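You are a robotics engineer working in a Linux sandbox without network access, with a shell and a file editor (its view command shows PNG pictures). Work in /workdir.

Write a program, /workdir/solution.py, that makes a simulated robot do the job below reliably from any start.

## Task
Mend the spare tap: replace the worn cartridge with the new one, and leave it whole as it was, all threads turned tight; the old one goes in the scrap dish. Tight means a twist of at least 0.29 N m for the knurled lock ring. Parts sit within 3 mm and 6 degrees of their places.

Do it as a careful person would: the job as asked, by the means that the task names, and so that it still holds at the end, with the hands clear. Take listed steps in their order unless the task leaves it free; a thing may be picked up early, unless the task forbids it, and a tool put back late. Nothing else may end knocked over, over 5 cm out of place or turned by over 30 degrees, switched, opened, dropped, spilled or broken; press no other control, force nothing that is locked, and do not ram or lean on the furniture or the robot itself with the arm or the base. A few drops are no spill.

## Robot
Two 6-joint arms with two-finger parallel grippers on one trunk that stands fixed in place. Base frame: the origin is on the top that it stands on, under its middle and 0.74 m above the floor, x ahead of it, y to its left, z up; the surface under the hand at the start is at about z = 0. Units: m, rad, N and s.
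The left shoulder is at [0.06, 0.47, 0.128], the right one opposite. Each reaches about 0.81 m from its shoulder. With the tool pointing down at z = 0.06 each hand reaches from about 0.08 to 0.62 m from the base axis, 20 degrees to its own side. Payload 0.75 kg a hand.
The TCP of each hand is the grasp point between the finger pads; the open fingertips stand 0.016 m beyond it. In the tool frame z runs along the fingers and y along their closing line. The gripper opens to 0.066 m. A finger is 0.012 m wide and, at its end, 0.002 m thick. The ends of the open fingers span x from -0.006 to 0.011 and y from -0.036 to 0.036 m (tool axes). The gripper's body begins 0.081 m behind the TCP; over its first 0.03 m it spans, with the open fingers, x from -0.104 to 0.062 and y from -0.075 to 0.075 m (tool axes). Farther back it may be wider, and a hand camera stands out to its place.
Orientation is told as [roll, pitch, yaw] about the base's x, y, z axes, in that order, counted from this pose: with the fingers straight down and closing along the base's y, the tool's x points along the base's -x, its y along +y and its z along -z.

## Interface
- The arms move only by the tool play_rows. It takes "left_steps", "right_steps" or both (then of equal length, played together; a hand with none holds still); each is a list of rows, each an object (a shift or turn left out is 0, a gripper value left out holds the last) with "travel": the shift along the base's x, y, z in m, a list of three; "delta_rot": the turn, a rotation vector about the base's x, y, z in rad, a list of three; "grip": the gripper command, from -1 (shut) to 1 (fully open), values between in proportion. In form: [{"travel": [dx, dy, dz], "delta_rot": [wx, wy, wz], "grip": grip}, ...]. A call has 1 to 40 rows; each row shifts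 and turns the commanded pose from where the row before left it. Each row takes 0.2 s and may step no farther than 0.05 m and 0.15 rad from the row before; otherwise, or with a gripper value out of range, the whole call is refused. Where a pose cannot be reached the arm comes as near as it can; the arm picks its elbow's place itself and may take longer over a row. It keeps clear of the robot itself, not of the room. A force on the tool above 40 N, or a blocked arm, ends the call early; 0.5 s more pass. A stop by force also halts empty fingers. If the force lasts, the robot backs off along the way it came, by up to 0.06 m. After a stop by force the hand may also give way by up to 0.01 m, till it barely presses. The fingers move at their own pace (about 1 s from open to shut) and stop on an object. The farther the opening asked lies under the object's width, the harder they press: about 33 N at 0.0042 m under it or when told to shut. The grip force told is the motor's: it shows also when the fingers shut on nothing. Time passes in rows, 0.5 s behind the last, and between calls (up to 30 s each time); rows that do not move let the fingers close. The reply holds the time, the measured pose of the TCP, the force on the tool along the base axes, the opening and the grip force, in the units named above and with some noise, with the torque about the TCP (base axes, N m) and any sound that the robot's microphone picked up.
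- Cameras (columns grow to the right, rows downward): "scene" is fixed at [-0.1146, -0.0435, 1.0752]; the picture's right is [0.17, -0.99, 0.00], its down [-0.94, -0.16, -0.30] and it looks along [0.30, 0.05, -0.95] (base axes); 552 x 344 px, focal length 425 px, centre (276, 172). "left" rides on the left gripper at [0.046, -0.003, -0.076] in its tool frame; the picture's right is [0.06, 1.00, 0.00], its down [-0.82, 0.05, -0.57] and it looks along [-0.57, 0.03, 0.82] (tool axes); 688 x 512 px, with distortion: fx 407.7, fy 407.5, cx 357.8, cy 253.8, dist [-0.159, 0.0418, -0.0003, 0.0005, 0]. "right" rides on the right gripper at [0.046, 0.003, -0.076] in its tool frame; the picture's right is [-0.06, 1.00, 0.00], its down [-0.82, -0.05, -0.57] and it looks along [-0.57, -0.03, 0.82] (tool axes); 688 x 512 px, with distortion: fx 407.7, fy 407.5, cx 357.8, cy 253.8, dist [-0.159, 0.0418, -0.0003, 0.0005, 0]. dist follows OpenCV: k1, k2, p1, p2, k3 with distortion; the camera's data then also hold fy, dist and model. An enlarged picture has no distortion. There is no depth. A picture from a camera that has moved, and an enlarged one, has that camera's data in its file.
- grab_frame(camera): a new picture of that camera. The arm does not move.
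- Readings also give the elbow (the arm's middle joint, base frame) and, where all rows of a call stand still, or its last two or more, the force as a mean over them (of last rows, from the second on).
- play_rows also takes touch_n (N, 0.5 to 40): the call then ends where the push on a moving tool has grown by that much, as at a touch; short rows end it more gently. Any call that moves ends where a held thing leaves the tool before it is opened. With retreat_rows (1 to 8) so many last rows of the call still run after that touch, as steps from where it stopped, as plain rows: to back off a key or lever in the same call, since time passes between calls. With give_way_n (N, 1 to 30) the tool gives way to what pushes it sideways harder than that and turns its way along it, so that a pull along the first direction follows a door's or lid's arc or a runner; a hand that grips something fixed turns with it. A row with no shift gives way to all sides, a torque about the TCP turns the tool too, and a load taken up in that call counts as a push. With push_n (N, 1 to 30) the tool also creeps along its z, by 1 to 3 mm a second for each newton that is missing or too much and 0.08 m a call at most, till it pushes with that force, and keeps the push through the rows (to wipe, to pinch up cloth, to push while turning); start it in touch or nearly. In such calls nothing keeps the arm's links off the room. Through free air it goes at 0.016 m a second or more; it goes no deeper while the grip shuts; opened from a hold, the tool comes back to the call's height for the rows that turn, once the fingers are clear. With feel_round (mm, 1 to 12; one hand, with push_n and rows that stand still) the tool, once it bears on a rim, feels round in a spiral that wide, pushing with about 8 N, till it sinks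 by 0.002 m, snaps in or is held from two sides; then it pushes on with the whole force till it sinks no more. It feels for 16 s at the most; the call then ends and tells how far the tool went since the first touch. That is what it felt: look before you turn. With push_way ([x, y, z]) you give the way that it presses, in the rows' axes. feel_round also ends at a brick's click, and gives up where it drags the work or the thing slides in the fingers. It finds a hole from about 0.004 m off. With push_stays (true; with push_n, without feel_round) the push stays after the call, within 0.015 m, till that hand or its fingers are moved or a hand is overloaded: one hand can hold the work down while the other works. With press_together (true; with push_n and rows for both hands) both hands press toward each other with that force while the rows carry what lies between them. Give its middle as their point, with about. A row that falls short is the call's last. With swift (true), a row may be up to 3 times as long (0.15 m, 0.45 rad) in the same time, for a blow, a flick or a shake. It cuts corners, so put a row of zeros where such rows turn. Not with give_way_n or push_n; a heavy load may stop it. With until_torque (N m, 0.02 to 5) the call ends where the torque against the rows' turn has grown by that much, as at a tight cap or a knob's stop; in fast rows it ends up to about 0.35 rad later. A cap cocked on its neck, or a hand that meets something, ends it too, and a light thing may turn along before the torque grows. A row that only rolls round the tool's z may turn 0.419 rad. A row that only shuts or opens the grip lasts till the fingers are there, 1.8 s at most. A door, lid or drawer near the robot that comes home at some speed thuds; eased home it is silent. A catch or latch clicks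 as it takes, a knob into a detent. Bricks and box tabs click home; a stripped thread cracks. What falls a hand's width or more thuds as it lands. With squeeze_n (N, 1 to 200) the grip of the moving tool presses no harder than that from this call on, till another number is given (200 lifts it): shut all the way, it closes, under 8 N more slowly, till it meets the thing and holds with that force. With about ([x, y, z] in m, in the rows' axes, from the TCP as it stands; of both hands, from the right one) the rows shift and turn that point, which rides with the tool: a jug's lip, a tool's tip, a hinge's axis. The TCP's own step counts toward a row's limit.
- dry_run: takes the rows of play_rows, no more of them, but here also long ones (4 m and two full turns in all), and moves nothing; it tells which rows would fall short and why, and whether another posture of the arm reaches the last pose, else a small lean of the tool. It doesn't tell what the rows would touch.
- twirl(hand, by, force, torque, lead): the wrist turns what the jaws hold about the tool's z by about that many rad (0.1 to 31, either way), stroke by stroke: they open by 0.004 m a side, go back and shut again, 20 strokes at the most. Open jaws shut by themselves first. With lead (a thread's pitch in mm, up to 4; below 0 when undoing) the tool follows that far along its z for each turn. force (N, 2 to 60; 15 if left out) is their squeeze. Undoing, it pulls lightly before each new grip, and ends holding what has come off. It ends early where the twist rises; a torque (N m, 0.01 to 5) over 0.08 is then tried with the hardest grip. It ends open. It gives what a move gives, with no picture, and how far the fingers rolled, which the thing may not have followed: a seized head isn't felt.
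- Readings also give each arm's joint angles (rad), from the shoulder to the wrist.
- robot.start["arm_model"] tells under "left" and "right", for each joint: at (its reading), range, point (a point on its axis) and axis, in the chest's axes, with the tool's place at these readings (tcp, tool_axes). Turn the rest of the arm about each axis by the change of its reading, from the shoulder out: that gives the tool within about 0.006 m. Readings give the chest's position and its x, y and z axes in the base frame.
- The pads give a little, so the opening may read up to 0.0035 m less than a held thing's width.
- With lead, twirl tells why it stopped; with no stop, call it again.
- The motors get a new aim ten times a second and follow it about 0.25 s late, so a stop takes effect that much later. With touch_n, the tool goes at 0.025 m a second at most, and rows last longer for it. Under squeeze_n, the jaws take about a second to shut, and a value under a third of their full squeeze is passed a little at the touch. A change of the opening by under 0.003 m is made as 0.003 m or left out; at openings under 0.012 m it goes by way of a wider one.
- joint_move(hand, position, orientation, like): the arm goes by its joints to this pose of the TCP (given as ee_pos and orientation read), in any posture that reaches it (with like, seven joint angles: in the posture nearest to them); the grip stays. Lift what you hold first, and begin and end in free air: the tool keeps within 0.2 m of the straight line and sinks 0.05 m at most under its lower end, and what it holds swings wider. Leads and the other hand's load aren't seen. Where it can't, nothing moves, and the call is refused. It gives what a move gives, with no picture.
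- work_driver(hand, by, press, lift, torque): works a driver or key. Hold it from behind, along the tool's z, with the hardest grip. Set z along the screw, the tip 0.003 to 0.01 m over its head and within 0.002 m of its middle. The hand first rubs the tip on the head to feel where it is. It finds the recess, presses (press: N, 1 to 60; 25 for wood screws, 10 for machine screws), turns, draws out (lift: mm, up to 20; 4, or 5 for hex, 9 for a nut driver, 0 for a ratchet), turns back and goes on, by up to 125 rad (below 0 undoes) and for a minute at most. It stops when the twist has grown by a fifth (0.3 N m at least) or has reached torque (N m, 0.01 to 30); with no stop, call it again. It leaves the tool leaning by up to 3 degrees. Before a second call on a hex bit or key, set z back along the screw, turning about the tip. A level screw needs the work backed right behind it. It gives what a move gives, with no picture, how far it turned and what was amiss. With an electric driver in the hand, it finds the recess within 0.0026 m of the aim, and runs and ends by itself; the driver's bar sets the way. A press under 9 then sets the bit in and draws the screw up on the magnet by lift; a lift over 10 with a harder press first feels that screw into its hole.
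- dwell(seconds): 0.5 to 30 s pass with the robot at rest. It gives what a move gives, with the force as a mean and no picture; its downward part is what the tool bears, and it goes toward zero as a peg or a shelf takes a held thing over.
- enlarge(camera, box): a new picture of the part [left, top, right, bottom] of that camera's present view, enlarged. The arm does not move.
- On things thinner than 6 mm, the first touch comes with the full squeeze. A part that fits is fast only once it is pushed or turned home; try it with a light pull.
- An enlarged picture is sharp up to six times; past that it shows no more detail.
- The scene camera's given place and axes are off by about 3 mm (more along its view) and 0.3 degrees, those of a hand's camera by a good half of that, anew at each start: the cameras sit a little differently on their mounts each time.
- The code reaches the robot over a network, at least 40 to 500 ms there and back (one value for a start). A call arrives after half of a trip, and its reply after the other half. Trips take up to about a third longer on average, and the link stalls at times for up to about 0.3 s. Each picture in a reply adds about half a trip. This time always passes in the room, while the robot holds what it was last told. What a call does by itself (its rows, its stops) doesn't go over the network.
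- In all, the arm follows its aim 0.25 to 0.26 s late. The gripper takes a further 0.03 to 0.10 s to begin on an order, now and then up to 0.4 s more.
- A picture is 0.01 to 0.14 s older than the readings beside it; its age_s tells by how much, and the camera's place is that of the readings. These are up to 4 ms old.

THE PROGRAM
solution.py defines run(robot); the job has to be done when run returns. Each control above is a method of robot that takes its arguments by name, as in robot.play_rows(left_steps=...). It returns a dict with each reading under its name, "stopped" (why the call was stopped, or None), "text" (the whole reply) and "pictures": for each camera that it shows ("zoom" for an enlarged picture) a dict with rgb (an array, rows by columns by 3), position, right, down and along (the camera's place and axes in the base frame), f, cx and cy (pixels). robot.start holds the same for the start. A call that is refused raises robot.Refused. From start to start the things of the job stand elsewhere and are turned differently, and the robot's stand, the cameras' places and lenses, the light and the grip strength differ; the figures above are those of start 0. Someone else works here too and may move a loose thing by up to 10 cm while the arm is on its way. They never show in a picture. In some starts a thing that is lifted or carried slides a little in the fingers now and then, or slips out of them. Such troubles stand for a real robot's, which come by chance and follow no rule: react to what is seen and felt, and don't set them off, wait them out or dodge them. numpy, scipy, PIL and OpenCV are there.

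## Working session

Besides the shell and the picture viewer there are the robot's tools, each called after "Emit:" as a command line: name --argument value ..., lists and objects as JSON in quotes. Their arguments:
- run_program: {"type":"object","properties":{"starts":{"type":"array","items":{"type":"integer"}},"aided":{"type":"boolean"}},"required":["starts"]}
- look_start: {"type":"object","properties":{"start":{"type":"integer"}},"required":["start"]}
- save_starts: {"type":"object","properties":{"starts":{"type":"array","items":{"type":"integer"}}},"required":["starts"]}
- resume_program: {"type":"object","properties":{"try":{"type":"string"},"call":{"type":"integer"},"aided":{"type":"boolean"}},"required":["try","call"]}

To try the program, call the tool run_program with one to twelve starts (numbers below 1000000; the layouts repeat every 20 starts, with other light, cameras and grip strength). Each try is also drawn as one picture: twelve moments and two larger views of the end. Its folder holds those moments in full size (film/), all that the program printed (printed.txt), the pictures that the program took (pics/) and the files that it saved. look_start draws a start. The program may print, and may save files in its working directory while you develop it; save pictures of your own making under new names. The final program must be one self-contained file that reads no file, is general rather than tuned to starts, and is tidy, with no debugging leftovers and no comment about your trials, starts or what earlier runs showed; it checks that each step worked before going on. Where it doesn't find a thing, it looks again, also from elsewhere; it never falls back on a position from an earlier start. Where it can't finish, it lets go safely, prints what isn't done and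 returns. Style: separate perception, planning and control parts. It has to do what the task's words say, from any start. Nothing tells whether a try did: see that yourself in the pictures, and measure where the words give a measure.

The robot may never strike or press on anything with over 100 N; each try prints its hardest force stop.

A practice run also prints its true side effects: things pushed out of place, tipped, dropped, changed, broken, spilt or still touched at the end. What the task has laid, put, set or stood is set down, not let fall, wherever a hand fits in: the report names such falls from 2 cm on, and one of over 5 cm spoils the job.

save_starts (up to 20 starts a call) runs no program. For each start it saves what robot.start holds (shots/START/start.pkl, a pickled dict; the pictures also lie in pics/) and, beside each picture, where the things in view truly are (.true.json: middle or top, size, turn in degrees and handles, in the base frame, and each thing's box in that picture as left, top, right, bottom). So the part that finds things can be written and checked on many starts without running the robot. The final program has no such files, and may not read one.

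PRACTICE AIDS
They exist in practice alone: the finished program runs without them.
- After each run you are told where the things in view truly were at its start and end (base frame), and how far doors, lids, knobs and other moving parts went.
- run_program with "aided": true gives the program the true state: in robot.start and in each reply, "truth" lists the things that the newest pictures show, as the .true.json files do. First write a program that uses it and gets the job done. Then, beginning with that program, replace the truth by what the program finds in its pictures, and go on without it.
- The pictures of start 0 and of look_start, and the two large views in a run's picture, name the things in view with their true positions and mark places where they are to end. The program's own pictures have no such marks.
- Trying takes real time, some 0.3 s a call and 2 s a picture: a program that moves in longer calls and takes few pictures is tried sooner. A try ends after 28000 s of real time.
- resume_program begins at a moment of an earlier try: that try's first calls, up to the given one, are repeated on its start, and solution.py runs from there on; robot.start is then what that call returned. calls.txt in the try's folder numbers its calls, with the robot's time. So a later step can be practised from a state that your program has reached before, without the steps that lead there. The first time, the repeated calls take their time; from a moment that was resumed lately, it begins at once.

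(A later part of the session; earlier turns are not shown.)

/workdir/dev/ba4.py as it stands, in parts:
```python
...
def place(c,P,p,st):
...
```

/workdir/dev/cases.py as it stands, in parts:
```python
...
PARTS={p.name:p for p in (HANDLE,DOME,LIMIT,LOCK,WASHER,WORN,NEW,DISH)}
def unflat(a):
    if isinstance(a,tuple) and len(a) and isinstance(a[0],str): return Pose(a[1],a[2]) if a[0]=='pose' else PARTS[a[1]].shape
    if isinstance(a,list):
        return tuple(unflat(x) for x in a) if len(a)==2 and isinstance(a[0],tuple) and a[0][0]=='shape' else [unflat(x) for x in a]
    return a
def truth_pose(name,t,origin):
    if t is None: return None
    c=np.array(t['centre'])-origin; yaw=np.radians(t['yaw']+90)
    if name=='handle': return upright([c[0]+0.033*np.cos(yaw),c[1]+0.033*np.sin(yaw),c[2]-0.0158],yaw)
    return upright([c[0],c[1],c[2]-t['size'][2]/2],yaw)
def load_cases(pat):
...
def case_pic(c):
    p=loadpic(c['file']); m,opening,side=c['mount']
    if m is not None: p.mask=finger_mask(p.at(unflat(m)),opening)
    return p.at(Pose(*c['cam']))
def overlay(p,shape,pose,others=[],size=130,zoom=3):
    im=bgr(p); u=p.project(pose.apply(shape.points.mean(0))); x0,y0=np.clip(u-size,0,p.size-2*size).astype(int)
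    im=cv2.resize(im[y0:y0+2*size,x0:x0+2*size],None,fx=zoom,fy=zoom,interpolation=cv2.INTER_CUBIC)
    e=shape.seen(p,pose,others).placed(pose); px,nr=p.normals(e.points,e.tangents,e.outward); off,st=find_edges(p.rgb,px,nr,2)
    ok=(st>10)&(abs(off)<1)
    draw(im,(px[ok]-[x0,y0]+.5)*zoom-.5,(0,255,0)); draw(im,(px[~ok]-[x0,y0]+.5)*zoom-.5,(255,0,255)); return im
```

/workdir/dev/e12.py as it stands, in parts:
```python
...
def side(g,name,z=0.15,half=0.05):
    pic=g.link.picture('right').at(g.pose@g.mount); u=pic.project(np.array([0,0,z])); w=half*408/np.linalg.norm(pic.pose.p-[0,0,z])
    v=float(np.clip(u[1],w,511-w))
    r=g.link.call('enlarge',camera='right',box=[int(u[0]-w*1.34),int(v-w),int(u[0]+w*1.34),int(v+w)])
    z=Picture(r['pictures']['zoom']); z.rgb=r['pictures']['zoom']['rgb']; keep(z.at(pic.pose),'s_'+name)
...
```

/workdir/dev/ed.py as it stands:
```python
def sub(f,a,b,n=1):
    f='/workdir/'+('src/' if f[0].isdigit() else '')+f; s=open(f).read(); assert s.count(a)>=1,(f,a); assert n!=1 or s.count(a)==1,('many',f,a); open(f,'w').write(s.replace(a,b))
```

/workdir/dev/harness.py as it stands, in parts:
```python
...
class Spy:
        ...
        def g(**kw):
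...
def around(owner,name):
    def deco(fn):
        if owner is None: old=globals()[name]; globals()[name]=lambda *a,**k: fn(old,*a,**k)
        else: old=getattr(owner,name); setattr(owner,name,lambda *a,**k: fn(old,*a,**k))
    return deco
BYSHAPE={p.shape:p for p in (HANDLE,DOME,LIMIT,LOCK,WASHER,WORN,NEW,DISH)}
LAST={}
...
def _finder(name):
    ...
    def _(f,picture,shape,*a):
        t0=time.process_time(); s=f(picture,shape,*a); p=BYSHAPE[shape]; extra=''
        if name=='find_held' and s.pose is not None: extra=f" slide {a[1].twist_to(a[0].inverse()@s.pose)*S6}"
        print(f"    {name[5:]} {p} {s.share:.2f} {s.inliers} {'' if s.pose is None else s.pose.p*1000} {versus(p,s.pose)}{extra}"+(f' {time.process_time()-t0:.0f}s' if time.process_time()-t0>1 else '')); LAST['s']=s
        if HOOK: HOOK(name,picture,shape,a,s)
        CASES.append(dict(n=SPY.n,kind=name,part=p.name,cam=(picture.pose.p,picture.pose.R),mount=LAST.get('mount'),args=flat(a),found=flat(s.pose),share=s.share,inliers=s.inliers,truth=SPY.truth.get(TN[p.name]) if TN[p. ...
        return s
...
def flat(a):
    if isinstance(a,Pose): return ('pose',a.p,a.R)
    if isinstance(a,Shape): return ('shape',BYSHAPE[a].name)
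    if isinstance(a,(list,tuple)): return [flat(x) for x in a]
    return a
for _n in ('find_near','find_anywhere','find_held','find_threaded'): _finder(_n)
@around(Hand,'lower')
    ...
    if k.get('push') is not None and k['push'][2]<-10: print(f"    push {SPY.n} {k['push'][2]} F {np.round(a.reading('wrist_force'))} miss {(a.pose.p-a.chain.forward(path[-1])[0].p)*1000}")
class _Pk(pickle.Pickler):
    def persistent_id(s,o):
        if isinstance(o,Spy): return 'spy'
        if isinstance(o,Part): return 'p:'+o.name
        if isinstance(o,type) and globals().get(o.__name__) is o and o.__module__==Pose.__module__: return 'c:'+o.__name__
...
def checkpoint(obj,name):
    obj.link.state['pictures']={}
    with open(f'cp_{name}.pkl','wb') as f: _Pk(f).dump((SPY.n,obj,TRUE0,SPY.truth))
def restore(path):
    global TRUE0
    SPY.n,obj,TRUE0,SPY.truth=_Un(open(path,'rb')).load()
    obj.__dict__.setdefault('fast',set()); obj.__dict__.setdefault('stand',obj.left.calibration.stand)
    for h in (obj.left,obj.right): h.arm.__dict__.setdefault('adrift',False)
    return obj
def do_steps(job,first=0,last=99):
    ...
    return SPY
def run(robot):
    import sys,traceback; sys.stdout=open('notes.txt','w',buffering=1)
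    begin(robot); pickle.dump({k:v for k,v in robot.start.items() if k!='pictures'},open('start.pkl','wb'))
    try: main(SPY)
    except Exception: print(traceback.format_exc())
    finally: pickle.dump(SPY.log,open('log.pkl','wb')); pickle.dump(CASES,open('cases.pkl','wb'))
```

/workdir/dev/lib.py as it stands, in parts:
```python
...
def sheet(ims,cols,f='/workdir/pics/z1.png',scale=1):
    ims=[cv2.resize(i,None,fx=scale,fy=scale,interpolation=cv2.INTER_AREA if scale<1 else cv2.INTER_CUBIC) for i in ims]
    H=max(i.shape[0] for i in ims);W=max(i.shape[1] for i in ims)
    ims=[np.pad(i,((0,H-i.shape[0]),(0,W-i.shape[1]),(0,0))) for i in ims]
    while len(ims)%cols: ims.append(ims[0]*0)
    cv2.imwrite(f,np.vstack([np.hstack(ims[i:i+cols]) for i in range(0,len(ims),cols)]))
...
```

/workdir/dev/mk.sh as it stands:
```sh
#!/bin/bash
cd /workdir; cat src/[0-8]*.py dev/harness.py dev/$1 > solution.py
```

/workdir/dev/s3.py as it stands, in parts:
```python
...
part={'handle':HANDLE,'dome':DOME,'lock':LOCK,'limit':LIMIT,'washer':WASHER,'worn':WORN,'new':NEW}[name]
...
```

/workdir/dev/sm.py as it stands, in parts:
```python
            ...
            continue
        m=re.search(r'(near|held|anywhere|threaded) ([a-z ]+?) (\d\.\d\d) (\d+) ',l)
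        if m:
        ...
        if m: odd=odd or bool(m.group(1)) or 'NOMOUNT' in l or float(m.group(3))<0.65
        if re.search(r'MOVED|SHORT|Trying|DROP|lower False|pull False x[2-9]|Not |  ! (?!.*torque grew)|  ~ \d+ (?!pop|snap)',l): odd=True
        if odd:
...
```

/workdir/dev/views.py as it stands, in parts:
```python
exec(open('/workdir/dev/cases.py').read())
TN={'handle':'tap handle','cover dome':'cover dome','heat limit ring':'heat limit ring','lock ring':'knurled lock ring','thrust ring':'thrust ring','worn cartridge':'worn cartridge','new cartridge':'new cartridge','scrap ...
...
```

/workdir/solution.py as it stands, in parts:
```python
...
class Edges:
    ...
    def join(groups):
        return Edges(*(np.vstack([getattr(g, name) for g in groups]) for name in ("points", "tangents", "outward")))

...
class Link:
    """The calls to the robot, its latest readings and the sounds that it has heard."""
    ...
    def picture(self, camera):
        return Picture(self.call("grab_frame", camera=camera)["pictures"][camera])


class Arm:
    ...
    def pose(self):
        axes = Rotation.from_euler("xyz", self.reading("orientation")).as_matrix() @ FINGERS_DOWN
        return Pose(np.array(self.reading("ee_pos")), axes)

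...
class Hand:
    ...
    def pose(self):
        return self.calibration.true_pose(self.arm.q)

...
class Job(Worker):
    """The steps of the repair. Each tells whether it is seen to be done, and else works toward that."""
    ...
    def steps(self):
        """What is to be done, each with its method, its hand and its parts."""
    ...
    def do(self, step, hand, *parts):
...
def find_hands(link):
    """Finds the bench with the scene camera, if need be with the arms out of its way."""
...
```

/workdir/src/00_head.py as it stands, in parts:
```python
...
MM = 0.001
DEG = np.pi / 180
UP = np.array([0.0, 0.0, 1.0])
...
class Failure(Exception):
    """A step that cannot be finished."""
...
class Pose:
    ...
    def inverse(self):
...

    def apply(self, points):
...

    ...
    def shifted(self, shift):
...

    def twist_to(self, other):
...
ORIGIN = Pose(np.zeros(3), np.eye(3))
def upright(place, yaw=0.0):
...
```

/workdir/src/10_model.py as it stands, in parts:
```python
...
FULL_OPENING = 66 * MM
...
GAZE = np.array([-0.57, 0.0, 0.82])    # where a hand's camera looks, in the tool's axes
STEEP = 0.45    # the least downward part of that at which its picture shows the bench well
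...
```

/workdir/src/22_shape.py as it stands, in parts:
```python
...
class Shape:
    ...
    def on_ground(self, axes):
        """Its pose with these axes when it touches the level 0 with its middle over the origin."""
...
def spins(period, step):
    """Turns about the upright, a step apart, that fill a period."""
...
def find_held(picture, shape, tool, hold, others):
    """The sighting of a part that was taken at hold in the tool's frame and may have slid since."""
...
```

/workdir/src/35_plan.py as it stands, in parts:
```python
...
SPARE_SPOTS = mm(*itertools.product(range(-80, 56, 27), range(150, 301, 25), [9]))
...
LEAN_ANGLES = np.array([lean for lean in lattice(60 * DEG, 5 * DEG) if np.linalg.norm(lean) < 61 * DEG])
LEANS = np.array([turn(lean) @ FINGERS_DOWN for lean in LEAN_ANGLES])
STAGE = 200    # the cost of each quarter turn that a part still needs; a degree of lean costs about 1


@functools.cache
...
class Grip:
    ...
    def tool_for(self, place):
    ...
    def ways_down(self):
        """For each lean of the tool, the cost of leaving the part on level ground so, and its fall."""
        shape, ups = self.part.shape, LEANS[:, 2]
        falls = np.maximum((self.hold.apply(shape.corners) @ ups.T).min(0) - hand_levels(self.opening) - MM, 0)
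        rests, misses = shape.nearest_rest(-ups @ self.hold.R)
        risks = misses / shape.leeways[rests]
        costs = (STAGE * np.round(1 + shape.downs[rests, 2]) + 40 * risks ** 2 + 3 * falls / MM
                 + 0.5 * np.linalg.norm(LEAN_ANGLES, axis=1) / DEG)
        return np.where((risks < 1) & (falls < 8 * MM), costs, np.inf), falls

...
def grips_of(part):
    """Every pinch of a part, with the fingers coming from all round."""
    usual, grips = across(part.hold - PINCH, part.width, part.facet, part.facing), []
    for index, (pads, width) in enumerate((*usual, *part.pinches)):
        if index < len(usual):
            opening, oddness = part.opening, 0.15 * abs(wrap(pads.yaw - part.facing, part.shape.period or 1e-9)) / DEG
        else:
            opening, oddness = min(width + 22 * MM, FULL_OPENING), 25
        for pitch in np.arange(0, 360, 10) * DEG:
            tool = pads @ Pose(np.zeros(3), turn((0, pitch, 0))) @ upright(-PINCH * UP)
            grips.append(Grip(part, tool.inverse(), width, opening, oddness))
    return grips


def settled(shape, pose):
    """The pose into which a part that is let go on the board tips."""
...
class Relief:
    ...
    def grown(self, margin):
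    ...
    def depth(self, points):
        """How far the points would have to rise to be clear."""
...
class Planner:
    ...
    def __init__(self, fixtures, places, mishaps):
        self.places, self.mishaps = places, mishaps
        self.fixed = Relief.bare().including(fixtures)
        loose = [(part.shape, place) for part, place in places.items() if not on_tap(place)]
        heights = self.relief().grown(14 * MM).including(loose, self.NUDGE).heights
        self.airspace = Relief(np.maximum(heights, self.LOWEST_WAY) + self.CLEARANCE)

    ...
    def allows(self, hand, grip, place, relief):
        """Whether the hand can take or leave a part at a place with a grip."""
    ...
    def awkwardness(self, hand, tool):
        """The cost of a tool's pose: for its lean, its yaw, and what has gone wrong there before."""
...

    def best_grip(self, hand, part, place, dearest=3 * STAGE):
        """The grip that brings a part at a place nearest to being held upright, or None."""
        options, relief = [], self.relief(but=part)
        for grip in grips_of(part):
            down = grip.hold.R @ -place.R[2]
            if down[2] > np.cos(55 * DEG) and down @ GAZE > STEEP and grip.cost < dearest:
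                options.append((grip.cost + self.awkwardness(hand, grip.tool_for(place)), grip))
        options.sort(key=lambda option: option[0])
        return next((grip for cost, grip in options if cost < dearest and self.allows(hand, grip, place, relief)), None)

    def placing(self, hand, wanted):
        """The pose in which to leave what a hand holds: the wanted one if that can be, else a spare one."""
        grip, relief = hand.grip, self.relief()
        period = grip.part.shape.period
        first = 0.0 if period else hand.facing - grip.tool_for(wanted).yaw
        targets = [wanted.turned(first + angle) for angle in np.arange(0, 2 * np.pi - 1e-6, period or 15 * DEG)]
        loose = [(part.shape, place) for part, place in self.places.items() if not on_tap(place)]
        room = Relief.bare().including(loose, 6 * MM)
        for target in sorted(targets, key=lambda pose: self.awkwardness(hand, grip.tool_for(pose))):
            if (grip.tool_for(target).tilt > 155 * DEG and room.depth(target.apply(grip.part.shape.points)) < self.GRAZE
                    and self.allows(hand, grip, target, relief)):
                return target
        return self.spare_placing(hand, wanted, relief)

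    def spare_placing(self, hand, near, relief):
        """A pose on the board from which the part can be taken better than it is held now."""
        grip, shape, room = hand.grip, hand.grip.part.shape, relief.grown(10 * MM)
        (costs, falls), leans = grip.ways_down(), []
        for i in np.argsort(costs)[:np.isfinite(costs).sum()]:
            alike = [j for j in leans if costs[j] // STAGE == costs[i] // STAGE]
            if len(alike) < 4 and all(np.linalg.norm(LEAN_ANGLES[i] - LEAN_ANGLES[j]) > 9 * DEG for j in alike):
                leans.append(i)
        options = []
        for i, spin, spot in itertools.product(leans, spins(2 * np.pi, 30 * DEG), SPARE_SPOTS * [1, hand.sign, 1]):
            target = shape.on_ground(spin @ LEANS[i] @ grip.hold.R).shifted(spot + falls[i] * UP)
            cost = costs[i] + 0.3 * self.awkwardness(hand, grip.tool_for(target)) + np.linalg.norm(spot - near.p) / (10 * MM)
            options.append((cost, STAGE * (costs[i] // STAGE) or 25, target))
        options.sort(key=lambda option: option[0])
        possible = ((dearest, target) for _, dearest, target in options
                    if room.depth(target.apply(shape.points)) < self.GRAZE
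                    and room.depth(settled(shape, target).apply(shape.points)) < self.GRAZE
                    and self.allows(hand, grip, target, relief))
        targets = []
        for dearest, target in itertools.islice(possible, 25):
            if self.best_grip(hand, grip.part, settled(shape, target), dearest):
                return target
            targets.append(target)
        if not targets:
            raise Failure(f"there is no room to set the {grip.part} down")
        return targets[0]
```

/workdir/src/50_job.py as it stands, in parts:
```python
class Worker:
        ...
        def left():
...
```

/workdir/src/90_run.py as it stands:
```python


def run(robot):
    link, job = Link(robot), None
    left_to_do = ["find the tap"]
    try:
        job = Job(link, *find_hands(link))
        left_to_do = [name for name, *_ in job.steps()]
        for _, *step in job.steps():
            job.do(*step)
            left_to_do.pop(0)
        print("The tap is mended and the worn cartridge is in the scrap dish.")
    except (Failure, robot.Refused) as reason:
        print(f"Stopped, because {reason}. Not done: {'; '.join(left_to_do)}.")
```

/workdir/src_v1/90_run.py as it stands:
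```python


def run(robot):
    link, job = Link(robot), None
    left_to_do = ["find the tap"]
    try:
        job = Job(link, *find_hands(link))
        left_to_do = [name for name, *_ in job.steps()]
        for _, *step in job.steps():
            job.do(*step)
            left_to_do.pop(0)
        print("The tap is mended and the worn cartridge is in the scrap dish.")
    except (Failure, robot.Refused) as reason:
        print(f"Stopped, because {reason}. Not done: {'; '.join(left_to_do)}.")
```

```bash
cd /workdir; python3 - <<'EOF'
s=open('src/35_plan.py').read()
i=s.index('    def best_grip(self'); j=s.index('    def placing(self')
s=s[:i]+'''    def grips(self, hand, part, place, dearest=3 * STAGE):
        """The grips with which a part can be taken from a place, first those that bring it nearest to upright."""
        options, relief = [], self.relief(but=part)
        for grip in grips_of(part):
            down = grip.hold.R @ -place.R[2]
            if down[2] > np.cos(55 * DEG) and down @ GAZE > STEEP and grip.cost < dearest:
                options.append((grip.cost + self.awkwardness(hand, grip.tool_for(place)), grip))
        options.sort(key=lambda option: option[0])
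        return (grip for cost, grip in options if cost < dearest and self.allows(hand, grip, place, relief))

    def leads_on(self, hand, grip):
        """Whether the hand has room to leave a part in the best way that a grip offers."""
        key = hand, grip.width, *np.round(grip.hold.R[:, 2], 1)
        if key not in self.verdicts:
            self.verdicts[key] = grip.cost < USUAL or any(self.spare_poses(hand, grip, ORIGIN, stages=1))
        return self.verdicts[key]

    def best_grip(self, hand, part, place):
        """The grip to take a part with, or None."""
        possible = []
        for grip in itertools.islice(self.grips(hand, part, place), 12):
            if self.leads_on(hand, grip):
                return grip
            possible.append(grip)
        return next(iter(possible), None)

'''+s[j:]
i=s.index('        return self.spare_placing(hand, wanted, relief)')
s=s[:i]+'''        targets = []
        for stage, target in itertools.islice(self.spare_poses(hand, grip, wanted, stages=3), 25):
            regrips = self.grips(hand, grip.part, settled(grip.part.shape, target), STAGE * (stage + 0.9) if stage else USUAL)
            if any(self.leads_on(hand, regrip) for regrip in itertools.islice(regrips, 12)):
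                return target
            targets.append(target)
        if not targets:
            raise Failure(f"there is no room to set the {grip.part} down")
        return targets[0]

    def spare_poses(self, hand, grip, near, stages):
        """The poses in which a part can be left on the board, the best first, each with the quarter turns it lacks."""
        shape, relief = grip.part.shape, self.relief(but=grip.part)
        (costs, falls), leans, room = grip.ways_down(), [], relief.grown(10 * MM)
        lacks = costs // STAGE
        for i in np.argsort(costs)[:np.sum(lacks < np.nanmin(lacks) + stages)]:
            alike = [j for j in leans if lacks[j] == lacks[i]]
            if len(alike) < 4 and all(np.linalg.norm(LEAN_ANGLES[i] - LEAN_ANGLES[j]) > 9 * DEG for j in alike):
                leans.append(i)
        options = []
        for i, spin, spot in itertools.product(leans, spins(2 * np.pi, 30 * DEG), SPARE_SPOTS * [1, hand.sign, 1]):
            target = shape.on_ground(spin @ LEANS[i] @ grip.hold.R).shifted(spot + falls[i] * UP)
            cost = costs[i] + 0.3 * self.awkwardness(hand, grip.tool_for(target)) + np.linalg.norm(spot - near.p) / (10 * MM)
            options.append((cost, lacks[i], target))
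        options.sort(key=lambda option: option[0])
        return ((lack, target) for _, lack, target in options
                if room.depth(target.apply(shape.points)) < self.GRAZE
                and room.depth(settled(shape, target).apply(shape.points)) < self.GRAZE
                and self.allows(hand, grip, target, relief))


'''
s=s.replace("STAGE * (stage + 0.9) if stage else USUAL","STAGE * stage or USUAL")
s=s.replace("        self.places, self.mishaps = places, mishaps\n","        self.places, self.mishaps, self.verdicts = places, mishaps, {}\n")
s=s.replace("a degree of lean costs about 1\n","a degree of lean costs about 1\nUSUAL = 25     # the cost under which a grip is one of those that the job is done with\n")
s=s.replace("min(width + 22 * MM, FULL_OPENING), 25","min(width + 22 * MM, FULL_OPENING), USUAL")
s=s.replace("return np.where((risks < 1) & (falls < 8 * MM), costs, np.inf), falls","return np.where((risks < 1) & (falls < 8 * MM), costs, 9 * STAGE), falls")
s=s.replace("np.sum(lacks < np.nanmin(lacks) + stages)","np.sum(lacks < min(lacks.min() + stages, 3))")
open('src/35_plan.py','w').write(s)
EOF
export OMP_NUM_THREADS=1; (timeout 550 python3 dev/s3.py new 30 > /tmp/h.txt 2>&1 &  (for p in handle; do timeout 550 python3 dev/s3.py $p 30; done) > /tmp/o.txt 2>&1; wait); cat /tmp/h.txt /tmp/o.txt | grep -v "ok 1 "
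```

```text
new 4  [-76. -63.   9.] [1. 0. 0.] yaw -38 ok 3 9s
new 6  [  35. -310.    9.] [1. 0. 0.] yaw -104 ok 3 6s
new 7 near [  51. -158.    9.] [1. 0. 0.] yaw -167 ok 3 10s
new 9  [-109. -113.    9.] [1. 0. 0.] yaw 159 ok 3 11s
new 10  [  41. -243.    9.] [1. 0. 0.] yaw -125 ok 3 10s
new 11 near [  27. -207.    9.] [1. 0. 0.] yaw -43 ok 3 5s
new 12  [ -76. -150.    9.] [1. 0. 0.] yaw -66 ok 3 5s
new 14  [  15. -186.    9.] [1. 0. 0.] yaw -109 ok 3 10s
  NO GRIP new cartridge 0.2s
new 15 near [  26. -141.    9.] [1. 0. 0.] yaw 36 NOGRIP 1 0s
new 16  [  25. -164.    9.] [1. 0. 0.] yaw 114 ok 3 11s
new 17  [-107. -125.    9.] [1. 0. 0.] yaw 3 ok 3 10s
new 18  [-105. -165.    9.] [1. 0. 0.] yaw -55 ok 3 7s
new 19 near [ -87. -102.    9.] [ 0.  0. -1.] yaw -169 ok 2 2s
new 20  [  22. -209.    9.] [1. 0. 0.] yaw -15 ok 3 6s
new 23 near [  62. -307.    9.] [1. 0. 0.] yaw -179 ok 3 7s
new 29  [-89. -72.   9.] [1. 0. 0.] yaw -110 ok 3 6s
handle 0  [-84. 306.   9.] [-0.1  0.9  0.3] yaw -126 ok 2 18s
handle 1  [-34. 272.   9.] [-0.1 -0.9  0.3] yaw -88 ok 2 2s
handle 2  [-105.  251.    9.] [-0.1  0.9  0.3] yaw 74 ok 3 38s
handle 3 near [-51. 261.   9.] [-0.1  0.9  0.3] yaw 69 ok 2 11s
handle 5  [-63. 250.   9.] [-0.1  0.9  0.3] yaw -65 ok 2 2s
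handle 6  [-109.  221.    9.] [0. 0. 1.] yaw 110 ok 3 4s
handle 7 near [ 51. 158.   9.] [0. 0. 1.] yaw -167 ok 3 13s
handle 9  [-53. 234.   9.] [0. 0. 1.] yaw 150 ok 3 4s
handle 11 near [  4. 267.   9.] [-0.1  0.9  0.3] yaw -159 ok 2 3s
handle 12  [-75. 319.   9.] [-0.1  0.9  0.3] yaw 71 ok 2 5s
handle 14  [ 14. 180.   9.] [0. 0. 1.] yaw 8 ok 3 4s
handle 15 near [-83. 310.   9.] [0. 0. 1.] yaw -149 ok 4 79s
handle 16  [-57. 277.   9.] [0. 0. 1.] yaw 161 ok 3 4s
handle 17  [-39. 303.   9.] [0. 0. 1.] yaw 124 ok 3 4s
handle 18  [ 26. 141.   9.] [0. 0. 1.] yaw 36 FAIL unreachable 1 30s
handle 20  [-21. 312.   9.] [-0.1 -0.9  0.3] yaw 154 ok 2 1s
handle 21  [-107.  125.    9.] [-0.1 -0.9  0.3] yaw 150 ok 3 26s
handle 24  [-105.  165.    9.] [-0.1 -0.9  0.3] yaw 92 ok 4 69s
handle 25  [-87. 102.   9.] [-0.1  0.9  0.3] yaw 44 ok 3 3s
handle 26  [-40. 262.   9.] [-0.1  0.9  0.3] yaw 79 ok 2 4s
handle 27 near [-13. 257.   9.] [-0.1 -0.9  0.3] yaw 173 ok 2 20s
```

```bash
cd /workdir; python3 - <<'EOF'
exec(open('/workdir/dev/ed.py').read())
f='dev/harness.py'
sub(f,"""{s.share:.2f} {s.inliers} {''""","""{s.share:.2f} {s.views*100:.0f} {''""")
sub(f,"share=s.share,inliers=s.inliers,truth","share=s.share,views=s.views,truth")
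sub(f,"        CASES.append(dict(n=SPY.n,kind=name,part=p.name,cam=(picture.pose.p,picture.pose.R),mount=LAST.get('mount'),args=flat(a),","        if name=='find_fallen': picture=picture[-1]; a=a[1:]\n        CASES.append(dict(n=SPY.n,kind=name,part=p.name,cam=(picture.pose.p,picture.pose.R),mount=LAST.get('mount'),args=flat(a),")
sub(f,"return ('shape',BYSHAPE[a].name)","return ('shape',BYSHAPE[a].name if a in BYSHAPE else 'tap')")
sub(f,"('find_near','find_anywhere','find_held','find_threaded')","('find_near','find_standing','find_held','find_fallen')")
sub(f,"""    obj.__dict__.setdefault('fast',set()); obj.__dict__.setdefault('stand',obj.left.calibration.stand)
    for h in (obj.left,obj.right): h.arm.__dict__.setdefault('adrift',False)
""","")
sub(f,"    obj.link.state['pictures']={}\n","    obj.link.state['pictures']={}; obj=copy.copy(obj); obj.picture=None\n")
sub(f,"class _Pk(","""def TP(t):
    d=-t.R[2]; return f"{np.round(t.p*1000).astype(int)} yaw {np.degrees(t.yaw):.0f} pitch {np.degrees(np.arctan2(d[0],d[2])):.0f} roll {np.degrees(np.arcsin(d[1])):.0f}"
@around(Worker,'pick')
def _(f,w,h,g):
    print(f"  {'ODD' if g.cost>=USUAL else ''}pick {SPY.n} {h.arm.side[0]} {g.part} w{g.width*1000:.0f} cost {g.cost:.0f} {TP(g.tool_for(w.places[g.part]))}"); f(w,h,g)
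@around(Planner,'placing')
def _(f,pl,h,wanted):
    t0=time.process_time(); r=f(pl,h,wanted); odd=np.linalg.norm(r.p-wanted.p)>1e-6
    print(f"  {'ODD' if odd else ''}placing {SPY.n} {TP(h.grip.tool_for(r))} tilt {np.degrees(r.tilt):.0f} {time.process_time()-t0:.1f}s"); return r
class _Pk(""")
sub('dev/sm.py',"(near|held|anywhere|threaded)","(near|held|standing|fallen)")
sub('dev/sm.py',"MOVED|SHORT","ODD|MOVED|SHORT")
sub('dev/cases.py',"else PARTS[a[1]].shape","else TAP_SHAPE if a[1]=='tap' else PARTS[a[1]].shape")
open('src/90_run.py','w').write('''def run(robot):
    link, job, left_to_do = Link(robot), None, ["find the tap's board", "all of the repair"]
    try:
        job = Job(link, *find_hands(link))
        left_to_do = [name for name, *_ in job.steps()]
        for _, *step in job.steps():
            job.do(*step)
            left_to_do.pop(0)
        print("The tap is mended and the worn cartridge is in the scrap dish.")
    except (Failure, Setback) as reason:
        print(f"Stopped, because {reason}. Not done: {'; '.join(left_to_do)}.")
        if job:
            with contextlib.suppress(Failure):
                job.do(job.withdraw)
''')
EOF
dev/mk.sh full.py; python3 -m pyflakes src/*.py 2>/dev/null | head -3; cat src/*.py > /tmp/all.py; python3 -m pyflakes /tmp/all.py; python3 -c "
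import ast;ast.parse(open('/workdir/solution.py').read())"
```

```text
python3.13: No module named pyflakes
```

Emit:
run_program --starts '[0,14]' --aided true

```text
start 0: the program ran to its end; ended at 694 s after 314 calls; force stops 0; side effects: none; picture: runs/038_start0/film.png
truly, at the start (base frame, m): new cartridge middle [0.268, -0.155, 0.047], turned -60.0 degrees; cover dome middle [0.223, 0.03, 0.129], turned -90.0 degrees; tap handle middle [0.19, 0.03, 0.168], turned -90.0 degrees; scrap dish inside top [0.168, -0.245, 0.013], turned -90.0 degrees; scrap dish middle [0.168, -0.245, 0.022], turned -90.0 degrees; yellow t-shirt middle [0.369, -0.507, 0.037], its own corners (two of the hem, then the upper outer ends) [[0.373, -0.586, 0.006], [0.365, -0.514, 0.006], [0.467, -0.458, 0.006], [0.292, -0.562, 0.006]], the middle of its top edge [0.392, -0.423, 0.01], 21% lying open; washing basket middle [0.378, -0.51, 0.04], turned 0.0 degrees; tap stand middle [0.231, 0.003, 0.065], turned -90.0 degrees; tap leaflet middle [0.444, 0.046, 0.133], turned -87.0 degrees; trap leaflet middle [0.667, 0.462, 0.133], turned -90.0 degrees; tap parts board middle [0.208, 0.03, 0.01], turned -90.0 degrees
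truly, at the end (base frame, m): cover dome middle [0.222, 0.03, 0.129], turned -89.0 degrees; tap handle middle [0.189, 0.03, 0.168], turned -91.0 degrees; worn cartridge middle [0.168, -0.246, 0.051], turned -90.0 degrees; scrap dish inside top [0.168, -0.245, 0.013], turned -90.0 degrees; scrap dish middle [0.168, -0.245, 0.022], turned -90.0 degrees; yellow t-shirt middle [0.369, -0.507, 0.037], its own corners (two of the hem, then the upper outer ends) [[0.373, -0.586, 0.006], [0.365, -0.514, 0.006], [0.467, -0.458, 0.006], [0.292, -0.562, 0.006]], the middle of its top edge [0.392, -0.423, 0.01], 21% lying open; washing basket middle [0.378, -0.51, 0.04], turned 0.0 degrees; tap stand middle [0.23, 0.002, 0.065], turned -90.0 degrees; tap parts board middle [0.208, 0.03, 0.01], turned -90.0 degrees; tap leaflet middle [0.444, 0.046, 0.133], turned -87.0 degrees; trap leaflet middle [0.667, 0.462, 0.133], turned -90.0 degrees

start 14: the program ran to its end; ended at 771 s after 290 calls; force stops 0; side effects: none; picture: runs/038_start14/film.png
truly, at the start (base frame, m): new cartridge middle [0.218, -0.205, 0.047], turned -60.0 degrees; cover dome middle [0.173, -0.02, 0.129], turned -90.0 degrees; tap handle middle [0.14, -0.02, 0.168], turned -90.0 degrees; scrap dish inside top [0.118, -0.295, 0.013], turned -90.0 degrees; yellow t-shirt middle [0.319, -0.557, 0.037], its own corners (two of the hem, then the upper outer ends) [[0.323, -0.636, 0.006], [0.315, -0.564, 0.006], [0.417, -0.508, 0.006], [0.242, -0.612, 0.006]], the middle of its top edge [0.342, -0.473, 0.01], 21% lying open; washing basket middle [0.328, -0.56, 0.04], turned 0.0 degrees; scrap dish middle [0.118, -0.295, 0.022], turned -90.0 degrees; trap leaflet middle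 [0.617, 0.412, 0.133], turned -90.0 degrees
truly, at the end (base frame, m): cover dome middle [0.173, -0.02, 0.129], turned -90.0 degrees; tap handle middle [0.14, -0.019, 0.168], turned -91.0 degrees; worn cartridge middle [0.118, -0.295, 0.051], turned -90.0 degrees; scrap dish inside top [0.118, -0.295, 0.013], turned -90.0 degrees; scrap dish middle [0.118, -0.295, 0.022], turned -90.0 degrees; yellow t-shirt middle [0.319, -0.557, 0.037], its own corners (two of the hem, then the upper outer ends) [[0.323, -0.636, 0.006], [0.315, -0.564, 0.006], [0.417, -0.508, 0.006], [0.242, -0.612, 0.006]], the middle of its top edge [0.342, -0.473, 0.01], 21% lying open; washing basket middle [0.328, -0.56, 0.04], turned 0.0 degrees; tap leaflet middle [0.39, 0.066, 0.133], turned -88.0 degrees; tap stand middle [0.181, -0.047, 0.065], turned -90.0 degrees; tap parts board middle [0.158, -0.02, 0.01], turned -90.0 degrees; trap leaflet middle [0.617, 0.412, 0.133], turned -90.0 degrees
```

```bash
cd /workdir; python3 dev/sm.py 038 -e; grep "^==" runs/038_start0/notes.txt; grep -c "" runs/038_start0/notes.txt; grep -E "[0-9]+s$" runs/038_start0/notes.txt | grep -v " 0\.[0-9]s"
```

```text
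##### 038_start0
== 2 take off the handle (call 11, t 22)
    standing handle 0.20 72 [-36.2 -50.5  16.5] err [ -36.2  -50.5 -135.7] 100.5 1s
== 3 take off the cover dome (call 28, t 59)
    near handle 0.85 17 [-19.5 164.2   8.8] err [-3.5 -2.2 -0.4] -2.6
== 4 take off the heat limit ring (call 43, t 93)
    near handle 0.00 0 [-15.2 169.    8.8] err [ 0.8  2.5 -0.4] -8.7
    standing handle 0.52 44 [-15.7 120.1   8.5] err [  0.3 -46.3  -0.7] -169.7
    near handle 0.00 0 [-19.7 167.5   8.8] err [-3.7  1.  -0.4] -8.7
    standing handle 0.49 59 [-16.8 122.8  11.1] err [ -0.8 -43.7   1.9] -169.7
== 5 take off the lock ring (call 58, t 126)
    near heat limit ring 0.00 0  TRUE [ 46.  213.   18.5] yaw -0.0  tilt 0
    standing heat limit ring 0.00 0  TRUE [ 46.  213.   18.5] yaw -0.0  tilt 0
    near heat limit ring 0.00 0  TRUE [ 46.  213.   18.5] yaw -0.0  tilt 0
    standing heat limit ring 0.00 0  TRUE [ 46.  213.   18.5] yaw -0.0  tilt 0
== 6 take off the thrust ring (call 98, t 220)
    near handle 0.00 0 [ -9.2 163.    8.8] err [ 6.8 -3.5 -0.4] -3.7
    standing handle 0.36 50 [-22.6 136.3   7.7] err [ -6.6 -30.1  -1.5] -172.3
    near cover dome 0.00 0  TRUE [-35. 235.   9.] yaw -0.0  tilt 0
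    standing cover dome 0.23 87 [ 30.1 138.2   9.6] err [ 65.1 -96.8   0.6] (yaw -0)
    near cover dome 0.00 0  TRUE [-35. 235.   9.] yaw -0.0  tilt 0
    standing cover dome 0.60 31 [-17.3 199.2   9.5] err [ 17.7 -35.8   0.5] (yaw -0)
== 7 put the worn cartridge in the scrap dish (call 118, t 264)
    near new cartridge 0.00 13 [  50.7 -187.5    8.1] err [ 5.7 -2.5 -1.4] -75.6
    standing new cartridge 0.37 21 [  29.8 -201.4    9. ] err [-15.2 -16.4  -0.5] -87.4
    near new cartridge 0.00 0  TRUE [  45.  -185.     9.5] yaw 30.0  tilt 0
    standing new cartridge 0.00 0  TRUE [  45.  -185.     9.5] yaw 30.0  tilt 0
== 8 fit the new cartridge (call 135, t 301)
    near worn cartridge 0.00 15 [ -56.4 -273.9   13.1] err [-1.4  2.1 -0.4] 3.3
    standing worn cartridge 0.21 91 [ -24.5 -243.8    7.4] err [30.5 32.2 -6.1] -74.2
    held new cartridge 0.78 54 [ -2.5   0.7 127.9] err [-0.5  0.7 -2.6] -0.1 slide [-0.1  0.3  2.5 -0.3  1.3 -0.4]
== 9 put back the thrust ring (call 156, t 345)
    near handle 0.67 21 [-18.  161.9   8.8] err [-2.  -4.6 -0.4] 6.3
    near cover dome 0.00 0  TRUE [-35. 235.   9.] yaw -0.0  tilt 0
    standing cover dome 0.27 56 [ -1.5 189.8   9.5] err [ 33.5 -45.2   0.5] (yaw -0)
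== 10 put back the lock ring (call 173, t 382)
    near handle 0.84 121 [-15.  163.8   8.6] err [ 1.  -2.7 -0.6] -1.3
    near heat limit ring 0.00 0 [ 41.3 216.9  18.1] err [-4.7  3.9 -0.4] (yaw -0)
    standing heat limit ring 0.00 0 [ 45.8 209.9   9. ] err [-0.2 -3.1 -9.5] (yaw -0)
== 11 put back the heat limit ring (call 245, t 543)
    near handle 0.00 0 [ -9.2 167.5   8.8] err [ 6.8  1.  -0.4] -8.7
    standing handle 0.56 53 [-22.5 119.3   8.5] err [ -6.5 -47.1  -0.7] -169.5 1s
== 13 put back the handle (call 288, t 635)
    near handle 0.68 85 [  1.7  -0.6 152.1] err [ 2.7  0.  -1.1] 0.7
== DONE (call 314, t 694)
handle [-34.   0. 168.] -91.0 0 | dome [ -1.   0. 129.] -89.0 0 | ring [ -1.   0. 138.] -90.0 0 | ring [ -1.   0. 123.] 82.0 0 | ring [ -1.  -1. 128.] -90.0 0 | cartridge [ -55. -276.   51.] -90.0 0 | cartridge [ -1.   0. 128.] -90.0 0 | dish [ -55. -275.   22.] -90.0 0 | 
##### 038_start14
== 3 take off the cover dome (call 26, t 66)
    near handle 0.71 18 [ -7.9 165.7   9. ] err [ 7.1  0.3 -0.2] -1.0
== 4 take off the heat limit ring (call 43, t 110)
    standing heat limit ring 0.00 0  TRUE [  0.    0.  133.5] yaw -0.0  tilt 0
    near handle 0.00 0 [ -8.5 165.1   9. ] err [ 6.6 -0.3 -0.2] -7.8
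    standing handle 0.45 47 [ 98.8 125.5  -0. ] err [113.8 -39.9  -9.2] -10.1
    near handle 0.00 0 [ -8.5 171.1   9. ] err [ 6.6  5.7 -0.2] -2.8
    standing handle 0.52 57 [-25.3 113.3   8.4] err [-10.3 -52.1  -0.8] -168.3
== 5 take off the lock ring (call 57, t 148)
    near heat limit ring 0.00 0  TRUE [ 45.  214.   18.5] yaw -0.0  tilt 0
    standing heat limit ring 0.00 0  TRUE [ 45.  214.   18.5] yaw -0.0  tilt 0
    near heat limit ring 0.00 0 [ 42.3 215.9  18.2] err [-2.7  1.9 -0.3] (yaw -0)
    standing heat limit ring 0.00 0  TRUE [ 45.  214.   18.5] yaw -0.0  tilt 0
== 6 take off the thrust ring (call 93, t 252)
    near handle 0.00 0 [-10.  171.1   9. ] err [ 5.1  5.7 -0.2] -2.8
    standing handle 0.45 59 [-15.7 135.8   9. ] err [ -0.7 -29.6  -0.2] -163.6
    near cover dome 0.00 0  TRUE [-34. 234.   9.] yaw -0.0  tilt 0
    standing cover dome 0.15 73 [31.6 92.5 16.8] err [  65.6 -141.5    7.8] (yaw -0)
    near cover dome 0.00 0  TRUE [-34. 234.   9.] yaw -0.0  tilt 0
    standing cover dome 0.47 33 [-15.2 200.8   9.9] err [ 18.8 -33.2   0.9] (yaw -0)
== 7 put the worn cartridge in the scrap dish (call 110, t 298)
    near new cartridge 0.00 0  TRUE [  45.  -185.     9.5] yaw 30.0  tilt 0
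    standing new cartridge 0.22 19 [  24.1 -206.8    8.8] err [-20.9 -21.8  -0.7] 43.9
    near new cartridge 0.00 0  TRUE [  45.  -185.     9.5] yaw 30.0  tilt 0
    standing new cartridge 0.00 0  TRUE [  45.  -185.     9.5] yaw 30.0  tilt 0
== 9 put back the thrust ring (call 140, t 376)
    near cover dome 0.00 0  TRUE [-34. 234.   9.] yaw -0.0  tilt 0
    standing cover dome 0.54 32 [-15.8 198.2   9.1] err [ 18.2 -35.8   0.1] (yaw -0)
== 10 put back the lock ring (call 154, t 415)
    near heat limit ring 0.53 15 [ 42.  217.   18.2] err [-3.   3.  -0.3] (yaw -0)
== 11 put back the heat limit ring (call 222, t 586)
    near handle 0.00 0 [ -8.5 171.1   9. ] err [ 6.6  5.7 -0.2] -7.8
    standing handle 0.51 52 [-22.8 123.3  10.6] err [ -7.8 -42.1   1.4] -170.6
== 12 put back the cover dome (call 238, t 628)
    standing cover dome 0.26 95 [-168.6    7.6   -0.1] err [-168.6    7.6 -110.1] (yaw -0)
== 13 put back the handle (call 266, t 702)
    standing handle 0.19 78 [-36.  -53.7  16.5] err [ -36.   -54.1 -135.7] 90.5 1s
== DONE (call 290, t 771)
handle [-33.   1. 168.] -91.0 0 | dome [  0.   0. 129.] -90.0 0 | ring [ -1.   0. 138.] -90.0 0 | ring [  0.   0. 123.] 141.0 0 | ring [  0.  -1. 128.] -90.0 0 | cartridge [ -55. -275.   51.] -90.0 0 | cartridge [  0.   0. 128.] -91.0 0 | dish [ -55. -275.   22.] -90.0 0 | 
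== 0 find the new cartridge and the dish (call 2, t 6)
== 1 find the tap (call 6, t 13)
== 2 take off the handle (call 11, t 22)
== 3 take off the cover dome (call 28, t 59)
== 4 take off the heat limit ring (call 43, t 93)
== 5 take off the lock ring (call 58, t 126)
== 6 take off the thrust ring (call 98, t 220)
== 7 put the worn cartridge in the scrap dish (call 118, t 264)
== 8 fit the new cartridge (call 135, t 301)
== 9 put back the thrust ring (call 156, t 345)
== 10 put back the lock ring (call 173, t 382)
== 11 put back the heat limit ring (call 245, t 543)
== 12 put back the cover dome (call 263, t 582)
== 13 put back the handle (call 288, t 635)
== 14 take the hands away (call 312, t 687)
== DONE (call 314, t 694)
233
    standing handle 0.20 72 [-36.2 -50.5  16.5] err [ -36.2  -50.5 -135.7] 100.5 1s
    standing handle 0.56 53 [-22.5 119.3   8.5] err [ -6.5 -47.1  -0.7] -169.5 1s
```

```bash
cd /workdir; sed -n '/== 2 /,/== 4 /p;/== 7 /,/== 9 /p' runs/038_start0/notes.txt | cut -c1-170
```

```text
== 2 take off the handle (call 11, t 22)
  look 13 l at [  0  -3 201] 65 0.98 inn [-0.8 -1.   0.1] st [ 0.3 -1.   0.1]
    near handle 0.59 85 [  1.4  -0.4 152.2] err [ 1.4 -0.4 -0. ] 0.7
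    standing handle 0.20 72 [-36.2 -50.5  16.5] err [ -36.2  -50.5 -135.7] 100.5 1s
  pick 13 l handle w43 cost 0 [  1   0 174] yaw -19 pitch -0 roll -0
  ~ 17 pop
    pull True x1 w 43.0 grip 33.5
  placing 19 [-15 165  31] yaw -20 pitch -0 roll 0 tilt 0 0.1s
  look 21 l at [-16 166  78] 46 0.92 inn [-1.1  0.1  0.3] st [ 0.5 -1.1  0.1]
    held handle 0.68 80 [-16.1 166.2  55.6] err [ 1.9 -0.2 -0.6] 1.1 slide [-0.2  0.3  0.8 -0.  -0.4 -0. ]
  placing 21 [-15 165  31] yaw -20 pitch -0 roll 0 tilt 0 0.1s
    lower True calls 23-26 miss [ 0.3  0.6  0.5 -0.  -0.1 -0.3] F [-3.  2. -2.]
  look 28 l at [-14 167  74] 55 0.96 inn [ 0.  -0.   0.1] st [ 0.5 -1.   0.1]
    near handle 0.74 84 [-15.2 166.    8.8] err [ 0.8 -0.5 -0.4] 1.3
== 3 take off the cover dome (call 28, t 59)
  look 30 l at [  0   1 193] 115 0.86 inn [-0.1  1.1  0.5] st [ 0.1 -0.5  0.1]
    near cover dome 0.90 96 [  0.1  -0.3 109. ] err [ 0.1 -0.3 -0. ] (yaw -0)
  pick 30 l cover dome w56 cost 0 [  0   0 145] yaw -90 pitch -0 roll -0
  ~ 34 pop
    pull True x1 w 56.3 grip 32.9
  placing 35 [-35 235  47] yaw -90 pitch -0 roll -0 tilt 0 0.1s
  look 37 l at [-34 235  94] 120 1.00 inn [ 0.6  0.1 -0.5] st [ 0.2 -0.4  0.1]
    near handle 0.85 17 [-19.5 164.2   8.8] err [-3.5 -2.2 -0.4] -2.6
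    held cover dome 0.89 76 [-33.9 234.6  57. ] err [ 0.1  0.6 -0. ] (yaw -0) slide [ 0.1 -0.1 -0.3  0.2 -0.1  0. ]
  placing 37 [-35 235  46] yaw -90 pitch -0 roll -0 tilt 0 0.1s
    lower True calls 38-41 miss [-0.1 -0.   0.9 -0.   0.1  0.2] F [-0. -2.  4.]
  look 43 l at [-34 235  73] 97 1.00 inn [ 0.   0.  -0.1] st [ 0.2 -0.5  0. ]
    near handle 0.80 106 [-15.2 166.1   8.9] err [ 0.8 -0.3 -0.3] -1.3
    near cover dome 0.86 100 [-34.9 235.4   9. ] err [ 0.1  0.4 -0. ] (yaw -0)
== 4 take off the heat limit ring (call 43, t 93)
== 7 put the worn cartridge in the scrap dish (call 118, t 264)
  look 120 r at [  2  -1 190] 94 1.01 inn [ 1.7  0.4 -1. ] st [-0.2  1.  -0. ]
    near worn cartridge 0.80 86 [ 0.1  0.8 91.4] err [0.1 0.8 0.9] -0.6
  pick 120 r worn cartridge w9 cost 0 [  0   1 164] yaw 90 pitch -0 roll -0
    pull True x1 w 9.0 grip 33.0
  placing 127 [ -56 -273   87] yaw 90 pitch 1 roll 0 tilt 0 0.0s
  look 129 r at [ -55 -271  165] 82 1.00 inn [-0.3 -0.7 -0.4] st [-0.  1. -0.]
    near new cartridge 0.00 13 [  50.7 -187.5    8.1] err [ 5.7 -2.5 -1.4] -75.6
    standing new cartridge 0.37 21 [  29.8 -201.4    9. ] err [-15.2 -16.4  -0.5] -87.4
    near scrap dish 0.99 52 [ -55.4 -275.2    7.9] err [-0.4 -0.2 -1.6] -0.0
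    held worn cartridge 0.72 57 [ -54.4 -272.5   90.6] err [0.6 0.5 0.1] 0.8 slide [ 0.1  0.1 -0.1 -0.3  0.3 -0.7]
    near scrap dish 0.99 52 [ -55.4 -275.2    7.9] err [-0.4 -0.2 -1.6] -0.0
  placing 129 [ -56 -274   87] yaw 90 pitch 1 roll 0 tilt 0 0.0s
    lower True calls 131-133 miss [ 0.1 -0.2  0.9 -0.2  0.  -0.1] F [2. 3. 6.]
  look 135 r at [ -56 -275  113] 115 1.00 inn [ 0.1 -0.1 -0.1] st [-0.2  1.   0. ]
    near new cartridge 0.00 0  TRUE [  45.  -185.     9.5] yaw 30.0  tilt 0
    standing new cartridge 0.00 0  TRUE [  45.  -185.     9.5] yaw 30.0  tilt 0
    near scrap dish 0.97 61 [ -55.1 -275.4    8.8] err [-0.1 -0.4 -0.7] -0.1
    near worn cartridge 0.85 100 [ -55.1 -276.    13.1] err [-0.1 -0.  -0.4] -1.0
    near scrap dish 0.97 61 [ -55.1 -275.4    8.8] err [-0.1 -0.4 -0.7] -0.1
== 8 fit the new cartridge (call 135, t 301)
  look 137 r at [  45 -183  111] 82 1.00 inn [ 0.3  0.2 -0.6] st [-0.2  0.9  0. ]
    near worn cartridge 0.00 15 [ -56.4 -273.9   13.1] err [-1.4  2.1 -0.4] 3.3
    standing worn cartridge 0.21 91 [ -24.5 -243.8    7.4] err [30.5 32.2 -6.1] -74.2
    near scrap dish 1.00 33 [ -56.4 -275.7    8.8] err [-1.4 -0.7 -0.7] 0.1
    near new cartridge 0.90 100 [  44.8 -184.7    8.5] err [-0.2  0.3 -1. ] -0.2
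  pick 137 r new cartridge w9 cost 0 [  45 -185   81] yaw 120 pitch -0 roll -0
  placing 141 [  0   1 165] yaw 90 pitch 0 roll 0 tilt 0 0.0s
  look 143 r at [ -2   1 204] 65 1.00 inn [-0.4 -0.3  0.8] st [-0.2  0.9  0. ]
    held new cartridge 0.78 54 [ -2.5   0.7 127.9] err [-0.5  0.7 -2.6] -0.1 slide [-0.1  0.3  2.5 -0.3  1.3 -0.4]
  placing 143 [  0  -1 167] yaw 90 pitch 1 roll 0 tilt 0 0.0s
    lower True calls 149-153 miss [-0.6 -0.1 -1.1 -0.   0.1 -0. ] F [ 7. 20.  8.]
  look 156 r at [ -1  -3 192] 95 1.02 inn [ 0.2  0.4 -0.1] st [-0.2  0.6  0. ]
    near new cartridge 0.84 87 [-0.1  0.4 91.3] err [-0.1  0.4  0.8] 0.0
== 9 put back the thrust ring (call 156, t 345)
```

```bash
cd /workdir; for d in runs/035_* runs/034_*; do grep -m1 "near handle" $d/notes.txt | cut -c1-30; done | tr '\n' ';'; cat > dev/c5.py <<'EOF'
exec(open('/workdir/dev/cases.py').read())
# old recorded cases with the new finders
import collections
res=collections.defaultdict(list)
for c in load_cases(sys.argv[1]):
    if c['kind'] not in('find_near','find_held'): continue
    p=case_pic(c); a=unflat(c['args']); part=PARTS[c['part']]
    a[-1]=[(TAP_SHAPE,ORIGIN)]+[o for o in a[-1] if o[0] is not TAP_SHAPE]
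    if c['share']<0.45: continue
    try: s=globals()[c['kind']](p,part.shape,*a)
    except Exception as e: print(c['kind'],len(a),e); break
    t=truth_pose(c['part'],c['truth'],c['origin']); old=unflat(c['found'])
    d=np.linalg.norm(s.pose.p-old.p)*1000 if s.pose else 99
    res[c['kind'],c['part']].append((c['share'],s.share))
    if s.share<c['share']-0.15 or s.share<0.52 or d>2: print(c['run'],c['n'],c['kind'],c['part'],round(c['share'],2),'->',round(s.share,2),round(s.views,2),'d %.1f'%d,np.round(old.p*1000))
for k,v in res.items(): v=np.array(v); print(k,len(v),v.mean(0),v.min(0))
EOF
OMP_NUM_THREADS=1 python3 dev/c5.py 035
```

```text
    near handle 0.66 64 [  0.8;    near handle 0.64 61 [  1.1;    near handle 0.60 58 [  1. ;    near handle 0.73 69 [  0.7;    near handle 0.67 64 [  0. ;    near handle 0.74 71 [  0.2;    near handle 0.64 63 [  0.8;    near handle 0.62 60 [  0.9;    near handle 0.63 60 [  0.6;    near handle 0.65 62 [  0.4;    near handle 0.61 59 [  0.1;    near handle 0.66 65 [  0.3;035_start11 17 find_held handle 0.71 -> 0.66 0.86 d 6.9 [-14. 166.  48.]
035_start42 17 find_held handle 0.56 -> 0.56 0.74 d 11.1 [-14. 167.  41.]
035_start45 15 find_held handle 0.72 -> 0.69 0.87 d 12.1 [-18. 166.  51.]
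('find_near', 'handle') 62 [0.7 0.7] [0.6 0.6]
('find_held', 'handle') 22 [0.68 0.67] [0.55 0.55]
('find_near', 'cover dome') 55 [0.83 0.83] [0.54 0.54]
('find_held', 'cover dome') 22 [0.89 0.89] [0.78 0.78]
('find_near', 'heat limit ring') 44 [0.7 0.7] [0.57 0.57]
('find_held', 'heat limit ring') 22 [0.79 0.79] [0.69 0.69]
('find_near', 'lock ring') 55 [0.87 0.87] [0.77 0.77]
('find_held', 'lock ring') 22 [0.87 0.87] [0.77 0.77]
('find_near', 'thrust ring') 44 [0.72 0.72] [0.61 0.61]
('find_held', 'thrust ring') 22 [0.82 0.82] [0.72 0.72]
('find_near', 'worn cartridge') 22 [0.8  0.82] [0.64 0.69]
('find_held', 'worn cartridge') 12 [0.69 0.69] [0.59 0.59]
('find_near', 'scrap dish') 12 [0.94 0.94] [0.79 0.79]
('find_near', 'new cartridge') 22 [0.8  0.83] [0.65 0.68]
('find_held', 'new cartridge') 11 [0.76 0.76] [0.72 0.72]
```

```bash
cd /workdir; for s in 11 42 45; do grep -m1 "held handle" runs/035_start$s/notes.txt; done; cat > dev/c6.py <<'EOF'
exec(open('/workdir/dev/cases.py').read())
ims=[]
for c in load_cases('035'):
    if c['kind']=='find_held' and (c['run'][-2:],c['n']) in(('11',17),('42',17),('45',15)):
        p=case_pic(c); a=unflat(c['args']); part=PARTS[c['part']]; s=find_held(p,part.shape,*a); old=unflat(c['found'])
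        print(old.twist_to(s.pose)*np.r_[[1000]*3,[57.3]*3],a[1].twist_to(a[0].inverse()@s.pose)*np.r_[[1000]*3,[57.3]*3],c['truth']['centre']-c['origin'],c['truth']['tilt'],s.share)
        ims+=[overlay(p,part.shape,old,size=170,zoom=2),overlay(p,part.shape,s.pose,size=170,zoom=2)]
sheet(ims[0::2]+ims[1::2],3,scale=0.75)
EOF
OMP_NUM_THREADS=1 python3 dev/c6.py
```

```text
    held handle 0.71 67 [-13.5 165.6  47.6] err [ 2.5 -0.4 -0.6] -0.1 slide [-0.3  0.3  0.4 -0.2 -2.   0.2]
    held handle 0.56 54 [-14.2 166.7  41.1] err [ 3.8 -1.7 -6.1] 0.5 slide [-3.3  0.5  6.   0.4 -1.4  0.4]
    held handle 0.72 62 [-18.3 166.2  51.2] err [-2.3  0.2  2. ] 0.5 slide [ 3.9  0.1 -1.8  0.2  4.4 -0.4]
[ 3.67 -1.25 -5.71 -0.97 -1.04  0.43] [-4.21  0.32  6.11  0.33 -3.27 -0.22] [-0.05  0.17  0.06] 0 0.6633663366336634
[-7.2   2.18  8.14  2.54  6.06  0.44] [ 4.25  0.15 -2.18  0.06  5.14 -0.06] [-0.05  0.17  0.06] 0 0.5581395348837209
[ 7.91 -2.85 -8.66 -2.87 -7.19 -0.51] [-4.54  0.1   6.81  0.42 -3.37  0.09] [-0.05  0.17  0.07] 0 0.6862745098039216
```

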